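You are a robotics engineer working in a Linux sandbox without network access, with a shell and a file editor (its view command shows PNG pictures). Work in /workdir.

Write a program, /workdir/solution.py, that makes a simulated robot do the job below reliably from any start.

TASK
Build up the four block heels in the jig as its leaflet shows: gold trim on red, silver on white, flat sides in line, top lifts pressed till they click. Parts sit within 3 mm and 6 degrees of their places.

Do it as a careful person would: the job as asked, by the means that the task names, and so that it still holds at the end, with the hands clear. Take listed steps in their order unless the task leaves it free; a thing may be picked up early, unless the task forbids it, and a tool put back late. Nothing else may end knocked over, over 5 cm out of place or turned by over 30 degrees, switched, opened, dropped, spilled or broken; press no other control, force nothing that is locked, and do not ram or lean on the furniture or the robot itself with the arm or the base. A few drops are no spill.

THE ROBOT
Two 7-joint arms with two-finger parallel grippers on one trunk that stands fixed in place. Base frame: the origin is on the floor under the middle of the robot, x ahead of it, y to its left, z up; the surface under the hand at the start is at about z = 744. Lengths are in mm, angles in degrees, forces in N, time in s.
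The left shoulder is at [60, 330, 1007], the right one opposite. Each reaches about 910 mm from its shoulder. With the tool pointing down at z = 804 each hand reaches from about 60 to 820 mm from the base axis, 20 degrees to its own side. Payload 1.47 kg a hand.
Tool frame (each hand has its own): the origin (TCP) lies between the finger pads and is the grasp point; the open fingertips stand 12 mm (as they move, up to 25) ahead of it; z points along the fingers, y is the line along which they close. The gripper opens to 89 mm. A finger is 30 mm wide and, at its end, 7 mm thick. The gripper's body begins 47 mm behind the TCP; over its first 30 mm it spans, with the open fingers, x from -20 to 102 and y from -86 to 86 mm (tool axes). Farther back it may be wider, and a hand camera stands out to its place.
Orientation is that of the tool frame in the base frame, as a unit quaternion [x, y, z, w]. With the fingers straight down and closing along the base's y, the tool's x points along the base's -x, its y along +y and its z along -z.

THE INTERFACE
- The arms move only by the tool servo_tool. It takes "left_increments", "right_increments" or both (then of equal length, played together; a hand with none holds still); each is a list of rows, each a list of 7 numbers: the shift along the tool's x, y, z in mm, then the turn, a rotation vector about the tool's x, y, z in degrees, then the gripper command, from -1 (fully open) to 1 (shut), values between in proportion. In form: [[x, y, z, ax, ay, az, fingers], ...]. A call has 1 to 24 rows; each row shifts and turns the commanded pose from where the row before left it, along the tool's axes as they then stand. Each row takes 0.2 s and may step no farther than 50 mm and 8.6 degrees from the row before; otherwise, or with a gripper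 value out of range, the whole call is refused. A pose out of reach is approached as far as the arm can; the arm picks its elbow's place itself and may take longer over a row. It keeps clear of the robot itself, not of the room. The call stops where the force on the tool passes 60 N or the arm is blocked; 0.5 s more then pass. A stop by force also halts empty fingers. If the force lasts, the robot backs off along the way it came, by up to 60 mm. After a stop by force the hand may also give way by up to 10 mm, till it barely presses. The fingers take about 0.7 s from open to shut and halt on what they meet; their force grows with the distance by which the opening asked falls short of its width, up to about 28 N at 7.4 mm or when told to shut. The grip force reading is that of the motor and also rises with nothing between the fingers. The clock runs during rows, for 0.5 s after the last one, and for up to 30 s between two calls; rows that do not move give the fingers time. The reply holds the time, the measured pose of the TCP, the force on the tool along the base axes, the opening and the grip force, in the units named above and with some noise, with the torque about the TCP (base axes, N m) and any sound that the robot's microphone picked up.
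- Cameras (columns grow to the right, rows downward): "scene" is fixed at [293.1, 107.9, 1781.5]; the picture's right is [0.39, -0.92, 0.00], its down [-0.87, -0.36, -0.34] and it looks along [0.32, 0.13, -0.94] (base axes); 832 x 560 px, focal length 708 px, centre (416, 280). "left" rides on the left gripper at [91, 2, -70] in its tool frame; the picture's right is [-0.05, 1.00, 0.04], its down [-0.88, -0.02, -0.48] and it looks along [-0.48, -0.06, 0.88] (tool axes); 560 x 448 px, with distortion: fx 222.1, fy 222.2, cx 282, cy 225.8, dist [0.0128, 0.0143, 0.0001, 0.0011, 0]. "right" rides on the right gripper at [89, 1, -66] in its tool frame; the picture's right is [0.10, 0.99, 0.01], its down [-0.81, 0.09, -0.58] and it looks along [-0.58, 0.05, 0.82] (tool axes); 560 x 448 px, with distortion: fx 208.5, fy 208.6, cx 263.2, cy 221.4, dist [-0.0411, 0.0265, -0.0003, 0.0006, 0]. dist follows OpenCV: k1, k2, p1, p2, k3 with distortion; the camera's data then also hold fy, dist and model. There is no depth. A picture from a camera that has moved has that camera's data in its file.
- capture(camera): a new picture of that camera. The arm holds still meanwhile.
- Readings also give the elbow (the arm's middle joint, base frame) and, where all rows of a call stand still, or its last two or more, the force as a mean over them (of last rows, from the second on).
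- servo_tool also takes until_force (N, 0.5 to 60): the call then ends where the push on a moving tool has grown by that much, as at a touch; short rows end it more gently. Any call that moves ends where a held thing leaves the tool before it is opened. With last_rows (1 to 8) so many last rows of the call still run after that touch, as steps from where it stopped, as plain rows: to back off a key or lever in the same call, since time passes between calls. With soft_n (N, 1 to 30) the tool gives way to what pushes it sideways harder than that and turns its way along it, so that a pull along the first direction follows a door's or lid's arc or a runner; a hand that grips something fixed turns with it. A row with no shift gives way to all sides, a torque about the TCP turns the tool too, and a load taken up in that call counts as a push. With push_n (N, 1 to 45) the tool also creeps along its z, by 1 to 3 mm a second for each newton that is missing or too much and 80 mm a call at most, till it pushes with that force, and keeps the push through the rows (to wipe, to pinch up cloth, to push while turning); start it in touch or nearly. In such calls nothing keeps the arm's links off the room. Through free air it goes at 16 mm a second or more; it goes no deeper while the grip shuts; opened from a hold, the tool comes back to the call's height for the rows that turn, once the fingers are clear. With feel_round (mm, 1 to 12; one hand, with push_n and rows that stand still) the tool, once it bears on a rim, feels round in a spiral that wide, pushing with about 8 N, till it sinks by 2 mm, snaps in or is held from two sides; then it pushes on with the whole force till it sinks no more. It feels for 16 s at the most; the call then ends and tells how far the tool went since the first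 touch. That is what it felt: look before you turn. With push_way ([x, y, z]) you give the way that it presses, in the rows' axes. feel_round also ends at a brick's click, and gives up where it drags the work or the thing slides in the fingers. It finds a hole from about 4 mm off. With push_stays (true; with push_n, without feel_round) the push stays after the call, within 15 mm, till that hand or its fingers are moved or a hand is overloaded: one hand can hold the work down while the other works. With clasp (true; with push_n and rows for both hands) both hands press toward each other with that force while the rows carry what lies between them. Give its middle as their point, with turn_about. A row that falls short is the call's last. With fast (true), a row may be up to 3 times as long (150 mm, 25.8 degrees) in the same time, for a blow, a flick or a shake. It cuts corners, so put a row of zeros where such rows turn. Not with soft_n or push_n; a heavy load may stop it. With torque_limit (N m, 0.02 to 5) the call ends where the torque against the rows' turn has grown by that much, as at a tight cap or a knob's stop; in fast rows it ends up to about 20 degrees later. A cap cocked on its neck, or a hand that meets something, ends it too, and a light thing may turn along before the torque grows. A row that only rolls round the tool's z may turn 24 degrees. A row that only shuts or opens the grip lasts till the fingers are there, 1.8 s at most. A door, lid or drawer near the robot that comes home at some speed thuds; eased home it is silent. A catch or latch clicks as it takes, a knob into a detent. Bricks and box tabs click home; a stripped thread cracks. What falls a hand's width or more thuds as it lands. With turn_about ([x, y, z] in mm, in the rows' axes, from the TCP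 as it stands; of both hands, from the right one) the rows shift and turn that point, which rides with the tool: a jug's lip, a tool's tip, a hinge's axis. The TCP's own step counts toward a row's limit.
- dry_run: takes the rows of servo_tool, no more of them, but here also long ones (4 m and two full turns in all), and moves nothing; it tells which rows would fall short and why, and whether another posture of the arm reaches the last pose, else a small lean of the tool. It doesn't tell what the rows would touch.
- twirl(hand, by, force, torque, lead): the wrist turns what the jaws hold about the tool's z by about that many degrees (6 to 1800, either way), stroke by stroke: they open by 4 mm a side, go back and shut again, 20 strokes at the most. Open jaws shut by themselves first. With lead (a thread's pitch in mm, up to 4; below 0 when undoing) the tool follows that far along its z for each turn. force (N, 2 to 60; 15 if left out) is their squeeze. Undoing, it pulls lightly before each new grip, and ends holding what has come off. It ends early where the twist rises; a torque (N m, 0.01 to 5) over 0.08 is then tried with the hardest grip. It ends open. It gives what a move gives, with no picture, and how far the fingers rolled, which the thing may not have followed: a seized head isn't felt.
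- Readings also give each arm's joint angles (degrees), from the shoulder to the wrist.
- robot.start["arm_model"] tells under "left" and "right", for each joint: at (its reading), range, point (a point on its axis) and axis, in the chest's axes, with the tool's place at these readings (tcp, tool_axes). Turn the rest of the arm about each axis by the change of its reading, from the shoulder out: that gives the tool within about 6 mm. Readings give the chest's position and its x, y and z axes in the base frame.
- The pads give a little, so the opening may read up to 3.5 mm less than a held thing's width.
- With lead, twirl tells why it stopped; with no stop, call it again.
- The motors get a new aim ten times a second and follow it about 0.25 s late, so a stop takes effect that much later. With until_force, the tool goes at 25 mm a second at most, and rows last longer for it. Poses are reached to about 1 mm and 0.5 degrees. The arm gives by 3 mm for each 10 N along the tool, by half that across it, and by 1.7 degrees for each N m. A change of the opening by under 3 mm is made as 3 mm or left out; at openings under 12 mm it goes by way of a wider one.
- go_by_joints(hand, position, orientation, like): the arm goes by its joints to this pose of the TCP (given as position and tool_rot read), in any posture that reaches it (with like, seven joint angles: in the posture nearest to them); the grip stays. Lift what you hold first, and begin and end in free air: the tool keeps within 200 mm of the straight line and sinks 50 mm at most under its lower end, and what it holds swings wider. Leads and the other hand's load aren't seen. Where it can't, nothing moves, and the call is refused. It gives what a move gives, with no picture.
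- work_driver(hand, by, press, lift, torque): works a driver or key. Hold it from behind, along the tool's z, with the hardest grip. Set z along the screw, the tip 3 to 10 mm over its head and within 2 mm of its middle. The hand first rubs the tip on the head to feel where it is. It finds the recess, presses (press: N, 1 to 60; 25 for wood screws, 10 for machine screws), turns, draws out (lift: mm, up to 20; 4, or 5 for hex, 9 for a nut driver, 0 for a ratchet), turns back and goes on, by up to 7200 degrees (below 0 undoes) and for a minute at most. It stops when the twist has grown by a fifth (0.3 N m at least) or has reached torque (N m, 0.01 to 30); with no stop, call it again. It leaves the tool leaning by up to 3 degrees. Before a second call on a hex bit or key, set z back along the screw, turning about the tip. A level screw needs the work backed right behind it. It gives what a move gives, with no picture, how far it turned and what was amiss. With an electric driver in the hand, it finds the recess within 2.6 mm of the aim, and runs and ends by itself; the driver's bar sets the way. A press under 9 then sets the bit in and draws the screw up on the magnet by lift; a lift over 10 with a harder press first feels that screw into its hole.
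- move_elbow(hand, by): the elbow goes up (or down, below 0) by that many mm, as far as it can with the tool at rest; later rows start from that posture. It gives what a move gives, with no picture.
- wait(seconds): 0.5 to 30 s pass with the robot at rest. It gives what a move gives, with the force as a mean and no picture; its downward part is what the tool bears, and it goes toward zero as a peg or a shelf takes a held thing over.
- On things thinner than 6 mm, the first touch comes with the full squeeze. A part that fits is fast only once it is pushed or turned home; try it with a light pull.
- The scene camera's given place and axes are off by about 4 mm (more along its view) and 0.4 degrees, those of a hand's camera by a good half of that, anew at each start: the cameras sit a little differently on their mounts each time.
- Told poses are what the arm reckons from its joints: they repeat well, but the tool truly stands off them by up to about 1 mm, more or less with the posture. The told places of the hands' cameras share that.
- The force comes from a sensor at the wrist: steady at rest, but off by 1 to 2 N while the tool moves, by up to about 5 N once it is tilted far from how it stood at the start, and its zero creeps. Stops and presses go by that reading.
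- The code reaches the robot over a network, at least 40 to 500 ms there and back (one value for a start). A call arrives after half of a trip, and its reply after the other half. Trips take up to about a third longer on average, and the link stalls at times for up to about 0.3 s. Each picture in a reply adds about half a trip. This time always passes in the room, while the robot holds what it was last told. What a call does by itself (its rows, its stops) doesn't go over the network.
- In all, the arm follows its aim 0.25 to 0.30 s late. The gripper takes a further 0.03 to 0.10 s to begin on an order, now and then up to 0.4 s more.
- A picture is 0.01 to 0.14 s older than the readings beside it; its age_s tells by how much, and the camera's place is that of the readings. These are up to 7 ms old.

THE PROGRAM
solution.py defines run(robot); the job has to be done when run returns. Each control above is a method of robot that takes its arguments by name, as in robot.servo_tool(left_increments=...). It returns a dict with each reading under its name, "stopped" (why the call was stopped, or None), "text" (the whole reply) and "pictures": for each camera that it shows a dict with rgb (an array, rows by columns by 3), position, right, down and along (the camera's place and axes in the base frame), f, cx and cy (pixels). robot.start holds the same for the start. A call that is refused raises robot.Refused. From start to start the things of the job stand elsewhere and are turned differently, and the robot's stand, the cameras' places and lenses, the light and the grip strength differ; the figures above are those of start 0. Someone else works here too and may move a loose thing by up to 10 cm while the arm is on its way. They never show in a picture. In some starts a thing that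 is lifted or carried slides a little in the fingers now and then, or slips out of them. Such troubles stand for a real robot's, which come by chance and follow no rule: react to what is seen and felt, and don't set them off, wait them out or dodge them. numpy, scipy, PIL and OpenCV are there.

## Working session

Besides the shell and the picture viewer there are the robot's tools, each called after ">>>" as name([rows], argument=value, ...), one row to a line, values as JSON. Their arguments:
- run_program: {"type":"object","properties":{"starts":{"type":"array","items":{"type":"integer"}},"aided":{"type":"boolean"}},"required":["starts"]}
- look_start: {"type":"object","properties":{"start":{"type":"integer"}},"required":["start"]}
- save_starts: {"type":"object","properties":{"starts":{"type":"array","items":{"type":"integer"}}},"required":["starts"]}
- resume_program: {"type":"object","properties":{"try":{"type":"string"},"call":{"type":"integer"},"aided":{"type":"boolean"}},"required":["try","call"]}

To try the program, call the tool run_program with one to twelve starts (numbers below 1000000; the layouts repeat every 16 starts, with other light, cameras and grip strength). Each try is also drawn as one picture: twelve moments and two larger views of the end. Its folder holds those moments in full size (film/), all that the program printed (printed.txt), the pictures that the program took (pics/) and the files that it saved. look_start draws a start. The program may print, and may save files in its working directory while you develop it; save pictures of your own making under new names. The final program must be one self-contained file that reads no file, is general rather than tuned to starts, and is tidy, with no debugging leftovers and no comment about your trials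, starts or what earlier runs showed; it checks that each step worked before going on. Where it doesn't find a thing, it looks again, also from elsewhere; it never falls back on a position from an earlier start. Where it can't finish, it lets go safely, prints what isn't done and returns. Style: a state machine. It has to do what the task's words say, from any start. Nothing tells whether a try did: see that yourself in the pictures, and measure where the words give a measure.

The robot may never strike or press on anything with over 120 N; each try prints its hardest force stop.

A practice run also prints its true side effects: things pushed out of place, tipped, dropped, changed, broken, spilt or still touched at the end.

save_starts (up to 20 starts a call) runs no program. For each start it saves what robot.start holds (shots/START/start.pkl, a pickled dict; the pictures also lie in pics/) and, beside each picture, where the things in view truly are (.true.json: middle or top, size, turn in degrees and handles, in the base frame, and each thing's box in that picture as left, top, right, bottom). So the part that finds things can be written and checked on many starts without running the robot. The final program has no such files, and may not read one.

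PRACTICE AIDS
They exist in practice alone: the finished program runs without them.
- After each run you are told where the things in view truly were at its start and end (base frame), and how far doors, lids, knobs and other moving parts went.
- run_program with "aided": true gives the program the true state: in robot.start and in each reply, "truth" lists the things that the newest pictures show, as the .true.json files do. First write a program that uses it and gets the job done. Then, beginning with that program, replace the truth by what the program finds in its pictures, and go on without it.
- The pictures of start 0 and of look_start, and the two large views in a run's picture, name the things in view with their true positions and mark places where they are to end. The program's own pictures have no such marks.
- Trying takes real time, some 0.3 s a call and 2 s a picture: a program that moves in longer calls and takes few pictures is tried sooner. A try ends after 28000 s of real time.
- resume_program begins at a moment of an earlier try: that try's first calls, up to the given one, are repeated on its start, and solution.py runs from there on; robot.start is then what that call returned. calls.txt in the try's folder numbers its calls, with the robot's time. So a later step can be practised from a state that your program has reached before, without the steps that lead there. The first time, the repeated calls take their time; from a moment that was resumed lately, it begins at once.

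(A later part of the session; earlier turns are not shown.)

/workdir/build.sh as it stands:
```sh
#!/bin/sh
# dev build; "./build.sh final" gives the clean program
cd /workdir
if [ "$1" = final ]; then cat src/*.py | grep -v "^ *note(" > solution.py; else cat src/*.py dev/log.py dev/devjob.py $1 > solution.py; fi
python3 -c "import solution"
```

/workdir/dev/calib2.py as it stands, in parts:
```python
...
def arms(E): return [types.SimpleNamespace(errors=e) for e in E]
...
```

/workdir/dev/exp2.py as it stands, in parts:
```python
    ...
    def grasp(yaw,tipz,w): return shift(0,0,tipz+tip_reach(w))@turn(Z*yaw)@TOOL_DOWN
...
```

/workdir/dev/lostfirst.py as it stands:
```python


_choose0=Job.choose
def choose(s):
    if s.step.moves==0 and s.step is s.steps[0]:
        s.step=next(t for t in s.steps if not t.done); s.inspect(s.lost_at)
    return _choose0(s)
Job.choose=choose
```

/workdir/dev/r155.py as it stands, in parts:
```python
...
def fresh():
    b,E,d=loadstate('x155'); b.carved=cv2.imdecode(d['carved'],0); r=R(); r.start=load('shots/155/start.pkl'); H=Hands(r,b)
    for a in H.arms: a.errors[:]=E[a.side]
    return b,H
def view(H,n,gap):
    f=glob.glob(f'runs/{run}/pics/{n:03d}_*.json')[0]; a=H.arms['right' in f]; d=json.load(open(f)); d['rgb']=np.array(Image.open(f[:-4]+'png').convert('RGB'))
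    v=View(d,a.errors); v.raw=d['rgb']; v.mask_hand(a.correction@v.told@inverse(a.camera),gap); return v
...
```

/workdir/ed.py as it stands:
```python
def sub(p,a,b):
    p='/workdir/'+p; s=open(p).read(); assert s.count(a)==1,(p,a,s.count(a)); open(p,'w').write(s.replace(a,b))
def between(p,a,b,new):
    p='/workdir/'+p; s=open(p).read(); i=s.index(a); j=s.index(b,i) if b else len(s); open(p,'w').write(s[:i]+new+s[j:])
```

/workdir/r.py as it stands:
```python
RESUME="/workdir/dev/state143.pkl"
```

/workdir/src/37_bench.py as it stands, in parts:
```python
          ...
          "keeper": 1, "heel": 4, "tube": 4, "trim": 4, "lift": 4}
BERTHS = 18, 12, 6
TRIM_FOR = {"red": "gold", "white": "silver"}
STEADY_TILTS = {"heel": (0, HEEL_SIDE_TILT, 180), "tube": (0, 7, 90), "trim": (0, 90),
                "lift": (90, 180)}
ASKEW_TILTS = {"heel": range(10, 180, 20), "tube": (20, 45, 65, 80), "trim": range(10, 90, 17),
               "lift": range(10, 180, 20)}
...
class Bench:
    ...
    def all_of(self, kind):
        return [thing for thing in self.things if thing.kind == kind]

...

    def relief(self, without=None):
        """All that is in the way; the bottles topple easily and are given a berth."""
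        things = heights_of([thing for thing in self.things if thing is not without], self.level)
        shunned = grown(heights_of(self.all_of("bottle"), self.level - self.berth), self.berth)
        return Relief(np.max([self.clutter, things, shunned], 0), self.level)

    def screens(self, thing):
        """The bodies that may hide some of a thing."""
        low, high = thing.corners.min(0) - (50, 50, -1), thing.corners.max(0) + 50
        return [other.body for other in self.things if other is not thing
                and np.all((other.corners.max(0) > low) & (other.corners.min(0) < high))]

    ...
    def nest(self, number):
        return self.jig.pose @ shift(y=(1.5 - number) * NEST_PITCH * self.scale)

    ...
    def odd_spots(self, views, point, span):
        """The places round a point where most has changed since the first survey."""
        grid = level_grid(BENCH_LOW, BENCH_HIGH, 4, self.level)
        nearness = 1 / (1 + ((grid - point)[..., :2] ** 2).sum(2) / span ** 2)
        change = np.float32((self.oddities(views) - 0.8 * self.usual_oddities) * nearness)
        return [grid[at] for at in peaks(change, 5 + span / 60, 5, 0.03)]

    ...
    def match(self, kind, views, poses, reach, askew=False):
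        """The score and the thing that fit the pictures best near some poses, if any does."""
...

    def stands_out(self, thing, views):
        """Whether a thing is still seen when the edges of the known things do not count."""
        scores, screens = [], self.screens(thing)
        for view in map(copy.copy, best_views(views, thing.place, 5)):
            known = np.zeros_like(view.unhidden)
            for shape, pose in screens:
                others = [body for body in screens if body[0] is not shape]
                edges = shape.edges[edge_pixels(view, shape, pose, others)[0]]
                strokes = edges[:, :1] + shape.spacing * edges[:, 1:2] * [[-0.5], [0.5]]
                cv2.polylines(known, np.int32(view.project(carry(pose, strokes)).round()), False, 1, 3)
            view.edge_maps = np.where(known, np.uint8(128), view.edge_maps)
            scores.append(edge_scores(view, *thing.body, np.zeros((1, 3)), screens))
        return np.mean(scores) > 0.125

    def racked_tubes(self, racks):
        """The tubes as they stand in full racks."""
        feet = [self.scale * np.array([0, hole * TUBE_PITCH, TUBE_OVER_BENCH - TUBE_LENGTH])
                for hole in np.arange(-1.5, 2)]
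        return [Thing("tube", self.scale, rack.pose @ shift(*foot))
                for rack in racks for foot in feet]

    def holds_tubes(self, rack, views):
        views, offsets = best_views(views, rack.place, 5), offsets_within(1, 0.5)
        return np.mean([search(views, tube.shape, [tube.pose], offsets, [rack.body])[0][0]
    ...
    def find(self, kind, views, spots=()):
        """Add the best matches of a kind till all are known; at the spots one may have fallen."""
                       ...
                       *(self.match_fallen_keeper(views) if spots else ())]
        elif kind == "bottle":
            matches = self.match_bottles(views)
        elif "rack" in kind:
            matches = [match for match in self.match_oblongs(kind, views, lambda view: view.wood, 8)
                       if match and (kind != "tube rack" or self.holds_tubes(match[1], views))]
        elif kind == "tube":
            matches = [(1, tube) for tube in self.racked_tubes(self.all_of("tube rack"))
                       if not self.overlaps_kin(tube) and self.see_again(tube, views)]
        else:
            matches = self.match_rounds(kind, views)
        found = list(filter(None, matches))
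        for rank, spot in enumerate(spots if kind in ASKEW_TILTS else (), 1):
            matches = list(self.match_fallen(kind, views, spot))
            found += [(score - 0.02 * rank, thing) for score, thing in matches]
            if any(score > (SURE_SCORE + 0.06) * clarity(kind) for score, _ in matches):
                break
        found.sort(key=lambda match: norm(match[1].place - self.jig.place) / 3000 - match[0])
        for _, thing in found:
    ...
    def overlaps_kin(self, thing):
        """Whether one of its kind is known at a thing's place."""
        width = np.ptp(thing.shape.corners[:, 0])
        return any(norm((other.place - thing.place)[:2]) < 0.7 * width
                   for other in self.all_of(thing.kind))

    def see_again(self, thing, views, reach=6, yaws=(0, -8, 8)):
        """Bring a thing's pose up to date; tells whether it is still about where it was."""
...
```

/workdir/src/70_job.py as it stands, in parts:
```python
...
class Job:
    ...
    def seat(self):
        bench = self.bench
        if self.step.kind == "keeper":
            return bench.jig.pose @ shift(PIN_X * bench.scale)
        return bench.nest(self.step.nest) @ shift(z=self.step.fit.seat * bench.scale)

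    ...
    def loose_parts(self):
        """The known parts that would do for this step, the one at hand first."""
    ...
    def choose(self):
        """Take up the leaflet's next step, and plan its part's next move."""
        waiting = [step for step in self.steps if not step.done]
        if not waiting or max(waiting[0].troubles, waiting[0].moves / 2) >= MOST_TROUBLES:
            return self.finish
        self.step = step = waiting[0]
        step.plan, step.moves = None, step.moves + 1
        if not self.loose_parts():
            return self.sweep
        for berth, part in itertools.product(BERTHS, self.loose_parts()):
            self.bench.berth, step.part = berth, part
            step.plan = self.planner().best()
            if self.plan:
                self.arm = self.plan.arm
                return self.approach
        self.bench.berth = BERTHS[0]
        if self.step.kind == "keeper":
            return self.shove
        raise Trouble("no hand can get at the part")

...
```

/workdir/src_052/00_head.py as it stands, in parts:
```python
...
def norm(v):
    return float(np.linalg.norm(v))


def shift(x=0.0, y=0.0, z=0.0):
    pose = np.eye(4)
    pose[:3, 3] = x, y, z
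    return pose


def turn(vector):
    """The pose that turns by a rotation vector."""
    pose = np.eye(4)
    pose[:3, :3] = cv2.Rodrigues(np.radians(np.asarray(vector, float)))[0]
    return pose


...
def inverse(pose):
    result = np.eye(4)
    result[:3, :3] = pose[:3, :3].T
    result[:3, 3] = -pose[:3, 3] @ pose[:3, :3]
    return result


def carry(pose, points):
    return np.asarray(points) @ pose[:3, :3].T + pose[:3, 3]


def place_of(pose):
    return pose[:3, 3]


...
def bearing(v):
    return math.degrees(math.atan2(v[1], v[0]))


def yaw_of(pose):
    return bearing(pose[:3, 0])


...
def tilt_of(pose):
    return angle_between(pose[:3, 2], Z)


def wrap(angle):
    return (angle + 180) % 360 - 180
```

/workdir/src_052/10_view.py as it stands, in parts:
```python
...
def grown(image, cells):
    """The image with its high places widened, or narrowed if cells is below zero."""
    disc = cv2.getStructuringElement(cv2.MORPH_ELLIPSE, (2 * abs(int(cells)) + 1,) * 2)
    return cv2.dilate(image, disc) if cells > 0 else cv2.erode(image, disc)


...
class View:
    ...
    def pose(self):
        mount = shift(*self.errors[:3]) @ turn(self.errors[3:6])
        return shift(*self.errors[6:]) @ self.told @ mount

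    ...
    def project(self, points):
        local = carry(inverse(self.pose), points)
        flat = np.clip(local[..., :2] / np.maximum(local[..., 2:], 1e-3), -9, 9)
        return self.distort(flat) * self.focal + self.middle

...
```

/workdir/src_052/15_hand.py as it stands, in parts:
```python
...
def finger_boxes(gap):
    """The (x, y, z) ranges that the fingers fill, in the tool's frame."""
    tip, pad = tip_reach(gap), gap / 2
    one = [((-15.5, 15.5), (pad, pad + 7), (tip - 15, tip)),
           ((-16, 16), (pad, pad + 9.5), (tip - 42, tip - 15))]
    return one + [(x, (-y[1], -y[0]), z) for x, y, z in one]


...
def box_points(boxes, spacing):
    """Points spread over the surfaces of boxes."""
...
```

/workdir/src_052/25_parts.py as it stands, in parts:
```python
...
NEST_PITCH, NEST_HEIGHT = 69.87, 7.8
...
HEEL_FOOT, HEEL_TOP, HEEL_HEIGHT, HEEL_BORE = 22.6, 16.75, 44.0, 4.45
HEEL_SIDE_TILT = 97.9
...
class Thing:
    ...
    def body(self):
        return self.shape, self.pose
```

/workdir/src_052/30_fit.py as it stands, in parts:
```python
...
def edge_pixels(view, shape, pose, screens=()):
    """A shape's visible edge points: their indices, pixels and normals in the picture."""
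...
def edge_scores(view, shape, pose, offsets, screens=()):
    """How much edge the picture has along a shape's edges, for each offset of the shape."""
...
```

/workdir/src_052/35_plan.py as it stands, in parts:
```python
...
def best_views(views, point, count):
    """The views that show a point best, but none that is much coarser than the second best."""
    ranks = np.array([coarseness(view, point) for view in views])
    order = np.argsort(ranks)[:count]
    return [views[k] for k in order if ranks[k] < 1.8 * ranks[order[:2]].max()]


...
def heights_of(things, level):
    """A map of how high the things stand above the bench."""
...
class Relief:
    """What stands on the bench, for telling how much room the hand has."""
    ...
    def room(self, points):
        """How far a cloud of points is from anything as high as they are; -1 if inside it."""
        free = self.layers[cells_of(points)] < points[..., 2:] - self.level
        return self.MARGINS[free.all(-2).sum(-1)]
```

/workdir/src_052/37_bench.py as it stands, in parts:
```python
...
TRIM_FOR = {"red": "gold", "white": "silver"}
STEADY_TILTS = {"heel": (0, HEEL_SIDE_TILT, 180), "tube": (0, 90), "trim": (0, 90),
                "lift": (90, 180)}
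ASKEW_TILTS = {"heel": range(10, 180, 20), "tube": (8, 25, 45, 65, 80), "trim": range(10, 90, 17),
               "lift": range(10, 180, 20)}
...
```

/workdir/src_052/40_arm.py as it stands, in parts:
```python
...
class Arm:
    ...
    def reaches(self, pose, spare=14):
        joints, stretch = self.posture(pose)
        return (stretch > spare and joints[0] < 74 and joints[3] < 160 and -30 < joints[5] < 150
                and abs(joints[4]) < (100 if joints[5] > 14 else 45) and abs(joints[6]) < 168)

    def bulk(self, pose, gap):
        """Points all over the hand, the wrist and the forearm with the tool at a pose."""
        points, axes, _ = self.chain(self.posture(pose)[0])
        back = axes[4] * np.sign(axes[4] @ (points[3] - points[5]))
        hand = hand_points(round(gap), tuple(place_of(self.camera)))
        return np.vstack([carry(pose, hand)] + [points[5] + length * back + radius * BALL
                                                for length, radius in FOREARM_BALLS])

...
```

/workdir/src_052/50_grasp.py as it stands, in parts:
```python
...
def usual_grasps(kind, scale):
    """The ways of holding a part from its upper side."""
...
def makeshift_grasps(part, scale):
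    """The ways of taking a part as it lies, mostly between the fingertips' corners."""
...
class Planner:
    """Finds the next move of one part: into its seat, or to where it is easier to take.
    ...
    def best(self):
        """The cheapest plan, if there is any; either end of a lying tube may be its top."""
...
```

View /workdir/v/b155.png

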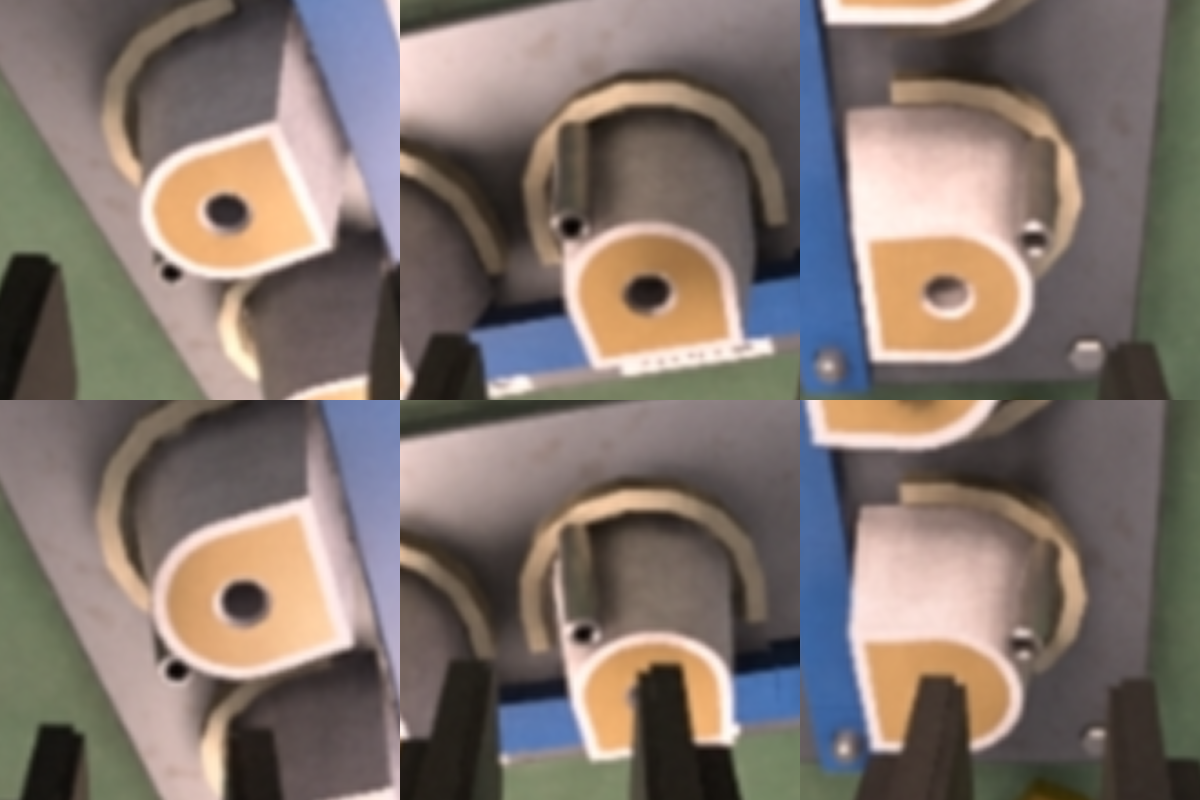

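```bash
cd /workdir && cat > dev/t.py <<'E'
from dev.r155 import *
for ns,gap in (((364,367,369),50),((432,434,436),16),((440,443,445),16),((451,453,456),21)):
    b,H=fresh()
    vs=[view(H,n,gap) for n in ns]
    lean=shift(25.2*b.scale,0,NEST_HEIGHT*b.scale)@turn(-Y*7.5)
    for k in range(4):
        t0=time.time()
        m=b.match('tube',vs,[b.nest(k)@turn(Z*w)@lean for w in range(-120,121,3)],1.5)
        if m:
            t=m[1]; L=inverse(b.nest(k))@t.pose
            print(ns,k,round(m[0],2),b.stands_out(t,vs),'foot',place_of(L),norm(place_of(L)[:2]),'mid',carry(t.pose,Z*17.6),round(time.time()-t0,1))
b.things.append(t)
P=Planner(b,H.arms,t,seat(b,'tube',3),[])
rows=[]
for a in H.arms:
  for g in usual_grasps('tube',b.scale)+makeshift_grasps(t,b.scale):
    T=t.pose@g.tool
    if not a.reaches(T,5): continue
    r=min(P.relief.room(a.bulk(T,x)) for x in (g.opening,g.width))
    if r>=0: rows.append((a.side,r,round(g.cost,1),g.good_for,round(g.width,1),round(g.opening,1),round(180-tilt_of(T)),round(wrap(yaw_of(T)-bearing(place_of(L)))),(carry(inverse(g.tool),[Z*35,Z*25])-Z*25).round(1).tolist()))
print(len(rows))
for r in rows[:40]: print(r)
E
python3 -m dev.t
```

```text
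(364, 367, 369) 3 0.28 True foot [20.69 13.39  7.94] 24.649236932163188 mid [592.71 272.32 782.76] 0.2
(432, 434, 436) 3 0.3 True foot [20.9  13.11  7.88] 24.67596998131018 mid [592.87 272.19 782.69] 0.2
(440, 443, 445) 3 0.29 True foot [20.87 13.06  7.85] 24.61562905459272 mid [592.87 272.07 782.66] 0.2
(451, 453, 456) 3 0.31 True foot [20.64 13.1   7.89] 24.446149559798403 mid [592.55 272.27 782.7 ] 0.2
0
```

```bash
cd /workdir && cat > dev/t.py <<'E'
from dev.r155 import *
b,H=fresh()
vs=[view(H,n,16) for n in (432,434,436)]
lean=shift(24.3*b.scale,0,NEST_HEIGHT*b.scale)@turn(-Y*7.5)
t=b.match('tube',vs,[b.nest(3)@turn(Z*w)@lean for w in range(-120,121,3)],1.5)[1]
L=inverse(b.nest(3))@t.pose; print(place_of(L),carry(L,Z*35.3),norm(carry(L,Z*35.3)[:2]))
heel=b.all_of('heel')[3]
b.things.append(t)
P=Planner(b,H.arms,t,seat(b,'tube',3),[])
rows=[]
a=H.arms[0]
pl=heel.shape.planes[0]
for g in usual_grasps('tube',b.scale)+makeshift_grasps(t,b.scale):
    T=t.pose@g.tool
    d=[(carry(inverse(heel.pose)@T,box_points(finger_boxes(x),1))@pl[:,:3].T+pl[:,3]).max(1).min() for x in (g.opening,g.width)]
    r=min(P.relief.room(a.bulk(T,x)) for x in (g.opening,g.width))
    rows.append((np.round(min(d),1),np.round(d,1),a.reaches(T,5),r,round(g.cost,1),g.good_for,round(g.width,1),round(g.opening,1),round(180-tilt_of(T)),round(wrap(bearing(T[:3,1])-bearing(t.place-heel.place))),(carry(inverse(g.tool),[Z*35,Z*25])-Z*25).round(1).tolist()))
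rows.sort(key=lambda r:-r[0])
for r in rows[:30]: print(*r)
E
python3 -m dev.t
```

```text
[20.47 13.1   8.18] [16.5  10.78 43.18] 19.70722430765938
-1.3 [ 1.  -1.3] True -1 4.3 1 7.6 21.6 0 -92 [[-13.3, -0.0, -13.7], [-12.0, -0.0, -3.7]]
-1.3 [-0.5 -1.3] True -1 4.6 1 7.6 14.6 0 -92 [[-13.3, -0.0, -13.7], [-12.0, -0.0, -3.7]]
-1.3 [ 1.  -1.3] True -1 4.3 1 7.6 21.6 0 88 [[13.3, 0.0, -13.7], [12.0, 0.0, -3.7]]
-1.3 [-0.5 -1.3] True -1 4.6 1 7.6 14.6 0 88 [[13.3, 0.0, -13.7], [12.0, 0.0, -3.7]]
-1.7 [ 0.1 -1.7] True -1 4.6 1 7.8 21.8 0 -82 [[-13.2, -0.4, -13.7], [-12.0, -0.2, -3.7]]
-1.7 [-1.1 -1.7] True -1 4.9 1 7.8 14.8 0 -82 [[-13.2, -0.4, -13.7], [-12.0, -0.2, -3.7]]
-1.7 [ 0.1 -1.7] True -1 4.6 1 7.8 21.8 0 98 [[13.2, 0.4, -13.7], [12.0, 0.2, -3.7]]
-1.7 [-1.1 -1.7] True -1 4.9 1 7.8 14.8 0 98 [[13.2, 0.4, -13.7], [12.0, 0.2, -3.7]]
-2.0 [-1. -2.] True -1 4.6 1 7.8 21.8 0 78 [[13.2, -0.4, -13.7], [12.0, -0.2, -3.7]]
-2.0 [-1.9 -2. ] True -1 4.9 1 7.8 14.8 0 78 [[13.2, -0.4, -13.7], [12.0, -0.2, -3.7]]
-2.0 [-1. -2.] True -1 4.6 1 7.8 21.8 0 -102 [[-13.2, 0.4, -13.7], [-12.0, 0.2, -3.7]]
-2.0 [-1.9 -2. ] True -1 4.9 1 7.8 14.8 0 -102 [[-13.2, 0.4, -13.7], [-12.0, 0.2, -3.7]]
-2.4 [-1.8 -2.4] True -1 4.9 0 8.1 22.1 0 -72 [[-13.2, -0.8, -13.7], [-12.0, -0.3, -3.7]]
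-2.4 [-2.4 -2.4] True -1 5.2 0 8.1 15.1 0 -72 [[-13.2, -0.8, -13.7], [-12.0, -0.3, -3.7]]
-2.4 [-0.3 -2.4] False -1 5.8 2 7.6 21.6 62 88 [[-2.0, 0.0, -4.8], [-11.4, 0.0, -1.3]]
-2.4 [-1.6 -2.4] False -1 6.1 2 7.6 14.6 62 88 [[-2.0, 0.0, -4.8], [-11.4, 0.0, -1.3]]
-2.4 [-1.8 -2.4] True -1 4.9 0 8.1 22.1 0 108 [[13.2, 0.8, -13.7], [12.0, 0.3, -3.7]]
-2.4 [-2.4 -2.4] True -1 5.2 0 8.1 15.1 0 108 [[13.2, 0.8, -13.7], [12.0, 0.3, -3.7]]
-2.6 [-1.1 -2.6] False -1 6.1 2 7.8 21.8 62 98 [[-2.0, 0.4, -4.8], [-11.4, 0.2, -1.3]]
-2.6 [-2.3 -2.6] False -1 6.4 2 7.8 14.8 62 98 [[-2.0, 0.4, -4.8], [-11.4, 0.2, -1.3]]
-2.8 [-0.3 -2.8] True -1 4.3 1 7.6 21.6 0 -92 [[-11.8, -0.0, -13.7], [-10.5, -0.0, -3.7]]
-2.8 [-1.8 -2.8] True -1 4.6 1 7.6 14.6 0 -92 [[-11.8, -0.0, -13.7], [-10.5, -0.0, -3.7]]
-2.8 [-0.3 -2.8] True -1 4.3 1 7.6 21.6 0 88 [[11.8, 0.0, -13.7], [10.5, 0.0, -3.7]]
-2.8 [-1.8 -2.8] True -1 4.6 1 7.6 14.6 0 88 [[11.8, 0.0, -13.7], [10.5, 0.0, -3.7]]
-3.0 [-1.6 -3. ] True -1 5.1 1 7.6 21.6 45 -92 [[-10.8, -0.0, -15.1], [-16.8, -0.0, -7.2]]
-3.0 [-2.4 -3. ] True -1 5.4 1 7.6 14.6 45 -92 [[-10.8, -0.0, -15.1], [-16.8, -0.0, -7.2]]
-3.0 [-2. -3.] False -1 6.1 2 7.8 21.8 62 78 [[-2.0, -0.4, -4.8], [-11.4, -0.2, -1.3]]
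-3.0 [-2.8 -3. ] False -1 6.4 2 7.8 14.8 62 78 [[-2.0, -0.4, -4.8], [-11.4, -0.2, -1.3]]
-3.1 [-1.3 -3.1] True -1 4.6 1 7.8 21.8 0 -82 [[-11.7, -0.4, -13.7], [-10.5, -0.2, -3.7]]
-3.1 [-2.6 -3.1] True -1 4.9 1 7.8 14.8 0 -82 [[-11.7, -0.4, -13.7], [-10.5, -0.2, -3.7]]
```

```bash
cd /workdir
cat > /tmp/e.py <<'E'
from ed import *
B='src/37_bench.py'
sub(B,'"tube": (0, 7, 90)','"tube": (0, 90)')
sub(B,'"tube": (20, 45, 65, 80)','"tube": (8, 25, 45, 65, 80)')
sub(B,'BERTHS = 18, 12, 6\n','''# How much wider the bottles and the kit's things are taken to be, from cautious to grazing.
BERTHS = (18, 0), (12, 0), (6, 0), (6, -1), (6, -2), (6, -3)
''')
between(B,'    def relief(self, without=None):','    def screens(','''    def relief(self, without=None):
        """All that is in the way; the bottles topple easily and are given a wide berth."""
        wide, close = self.berth
        things = heights_of([thing for thing in self.things if thing is not without], self.level)
        shunned = grown(heights_of(self.all_of("bottle"), self.level - wide), wide)
        return Relief(np.max([self.clutter, grown(things, close), shunned], 0), self.level)

''')
between(B,'    def stands_out(','    def racked_tubes(','''    def stands_out(self, thing, views):
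        """Whether a thing is still seen when the edges of the known things do not count."""
        scores, screens = [], self.screens(thing)
        for view in map(copy.copy, best_views(views, thing.place, 5)):
            known = np.zeros_like(view.unhidden)
            for shape, pose in screens:
                others = [body for body in screens if body[0] is not shape]
                edges = shape.edges[edge_pixels(view, shape, pose, others)[0]]
                ends = carry(pose, edges[:, :1] + shape.spacing * edges[:, 1:2] * [[-0.5], [0.5]])
                cv2.polylines(known, np.int32(view.project(ends).round()), False, 1, 3)
            view.edge_maps = np.where(known, np.uint8(128), view.edge_maps)
            scores.append(edge_scores(view, *thing.body, np.zeros((1, 3)), screens))
        return np.mean(scores) > 0.125

    def match_leaning_tubes(self, views):
        """The matches of a tube that stands on a nest's rim and leans on the heel."""
        foot = self.scale * np.array([HEEL_FOOT + 2, 0, NEST_HEIGHT])
        leaning = shift(*foot) @ turn(Y * (90 - HEEL_SIDE_TILT))
        for nest in map(self.nest, range(4)):
            poses = [nest @ turn(Z * way) @ leaning for way in range(-120, 121, 3)]
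            yield self.match("tube", views, poses, 1.5)

''')
sub(B,'''                       if not self.overlaps_kin(tube) and self.see_again(tube, views)]
''','''                       if not self.overlaps_kin(tube) and self.see_again(tube, views)]
            matches += self.match_leaning_tubes(views) if spots else ()
''')
J='src/70_job.py'
sub(J,'''        for berth, part in itertools.product(BERTHS, self.loose_parts()):
''','''        berths = [berth for berth in BERTHS if step.kind != "keeper" or min(berth) >= 0]
        for berth, part in itertools.product(berths, self.loose_parts()):
''')
E
PYTHONPATH=$PYTHONPATH:. python3 /tmp/e.py && cat > dev/t.py <<'E'
from dev.r155 import *
for ns,gap,p in (((364,367,369),50,(575,258)),((432,434,436),16,(585,280))):
    b,H=fresh(); vs=[view(H,n,gap) for n in ns]; p=np.array([*p,b.level]); t0=time.time()
    b.find('tube',vs,[*b.odd_spots(vs,p,80),p])
    t=b.things[-1]; print(carry(t.pose,Z*17.6),time.time()-t0)
    for berth in BERTHS:
        b.berth=berth; t0=time.time()
        p=Planner(b,H.arms,t,seat(b,'tube',3),[]).best()
        if p:
            T=t.pose@p.grasp.tool; print(berth,p.arm.side,round(p.cost,1),p.grasp.good_for,round(p.grasp.width,1),round(p.grasp.opening,1),'lean',round(180-tilt_of(T)),round(wrap(bearing(T[:3,1])-bearing(t.place-place_of(b.nest(3))))),(carry(inverse(p.grasp.tool),[Z*35,Z*25])-Z*25).round(1).tolist(),p.final,place_of(p.goal),time.time()-t0)
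        else: print(berth,'no plan',time.time()-t0)
E
python3 -m dev.t; grep -n "def grown" -A4 src/10_view.py
```

```text
[592.62 272.34 782.78] 19.23869490623474
(18, 0) no plan 6.618021011352539
(12, 0) no plan 6.39931321144104
(6, 0) no plan 6.476903915405273
(6, -1) no plan 6.339116334915161
(6, -2) left 16.1 1 7.8 21.8 lean 0 -89 [[-13.3, -0.4, -13.7], [-11.9, -0.2, -3.8]] False [661.26 292.07 745.78] 6.3588645458221436
(6, -3) left 14.3 1 7.8 21.8 lean 0 -89 [[-13.3, -0.4, -13.7], [-11.9, -0.2, -3.8]] False [660.05 277.42 745.78] 6.271605014801025
[592.49 271.82 783.14] 19.61545991897583
(18, 0) no plan 6.4227190017700195
(12, 0) no plan 6.31299614906311
(6, 0) no plan 6.092673301696777
(6, -1) no plan 6.016739368438721
(6, -2) no plan 6.220004320144653
(6, -3) left 15.6 1 7.6 21.6 lean 0 -91 [[-13.3, -0.0, -13.7], [-11.9, -0.0, -3.8]] False [659.71 277.41 745.78] 6.478312730789185
17:def grown(image, cells):
18-    """The image with its high places widened, or narrowed if cells is below zero."""
19-    disc = cv2.getStructuringElement(cv2.MORPH_ELLIPSE, (2 * abs(int(cells)) + 1,) * 2)
20-    return cv2.dilate(image, disc) if cells > 0 else cv2.erode(image, disc)
21-
```

```bash
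cd /workdir && echo 'RESUME="/workdir/runs/x155/state0001.pkl"; LOST=(575,258,745)' > r.py; ./build.sh "r.py dev/lostfirst.py"
```

```text
(no output)
```

>>> resume_program(try="052_start155", call=328, aided=true)

```text
start 155: the program ran to its end; ended at 1378 s after 366 calls; force stops 0; side effects: none; picture: runs/055_start155/film.png
truly, at the start (base frame, mm): keeper bar middle [653.0, 373.0, 753.0], turned -89.0 degrees; red block heel middle [725.0, 687.0, 768.0], turned -127.0 degrees; steel heel tube middle [736.0, 535.0, 769.0], turned -173.0 degrees; gold trim plate middle [365.0, 669.0, 750.0], turned -150.0 degrees; red block heel middle [346.0, 481.0, 768.0], turned -132.0 degrees; steel heel tube middle [729.0, 504.0, 769.0], turned 2.0 degrees; gold trim plate middle [606.0, 155.0, 750.0], turned -116.0 degrees; white block heel middle [440.0, 399.0, 768.0], turned -96.0 degrees; steel heel tube middle [722.0, 473.0, 769.0], turned -135.0 degrees; silver trim plate middle [760.0, -6.0, 750.0], turned 180.0 degrees; white block heel middle [576.0, 102.0, 768.0], turned 69.0 degrees; steel heel tube middle [715.0, 443.0, 769.0], turned -132.0 degrees; silver trim plate middle [484.0, 608.0, 750.0], turned -95.0 degrees; top lift middle [544.0, 716.0, 755.0], turned -111.0 degrees; top lift middle [675.0, 154.0, 755.0], turned -121.0 degrees; top lift middle [435.0, 197.0, 755.0], turned 4.0 degrees
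truly, at the end (base frame, mm): keeper bar middle [532.0, 361.0, 764.0], turned 95.0 degrees; red block heel middle [556.0, 471.0, 780.0], turned -86.0 degrees; gold trim plate middle [557.0, 471.0, 806.0], turned -86.0 degrees; red block heel middle [562.0, 400.0, 780.0], turned -86.0 degrees; gold trim plate middle [563.0, 400.0, 806.0], turned -86.0 degrees; white block heel middle [573.0, 259.0, 780.0], turned -85.0 degrees; silver trim plate middle [573.0, 258.0, 806.0], turned -85.0 degrees; white block heel middle [568.0, 329.0, 780.0], turned -85.0 degrees; silver trim plate middle [569.0, 330.0, 806.0], turned -85.0 degrees; top lift middle [557.0, 471.0, 809.0], turned -87.0 degrees; top lift middle [573.0, 259.0, 809.0], turned -86.0 degrees; top lift middle [569.0, 329.0, 809.0], turned -84.0 degrees; top lift middle [563.0, 400.0, 809.0], turned -87.0 degrees
lift 2: the part did not come along
All four heels are built up.
```

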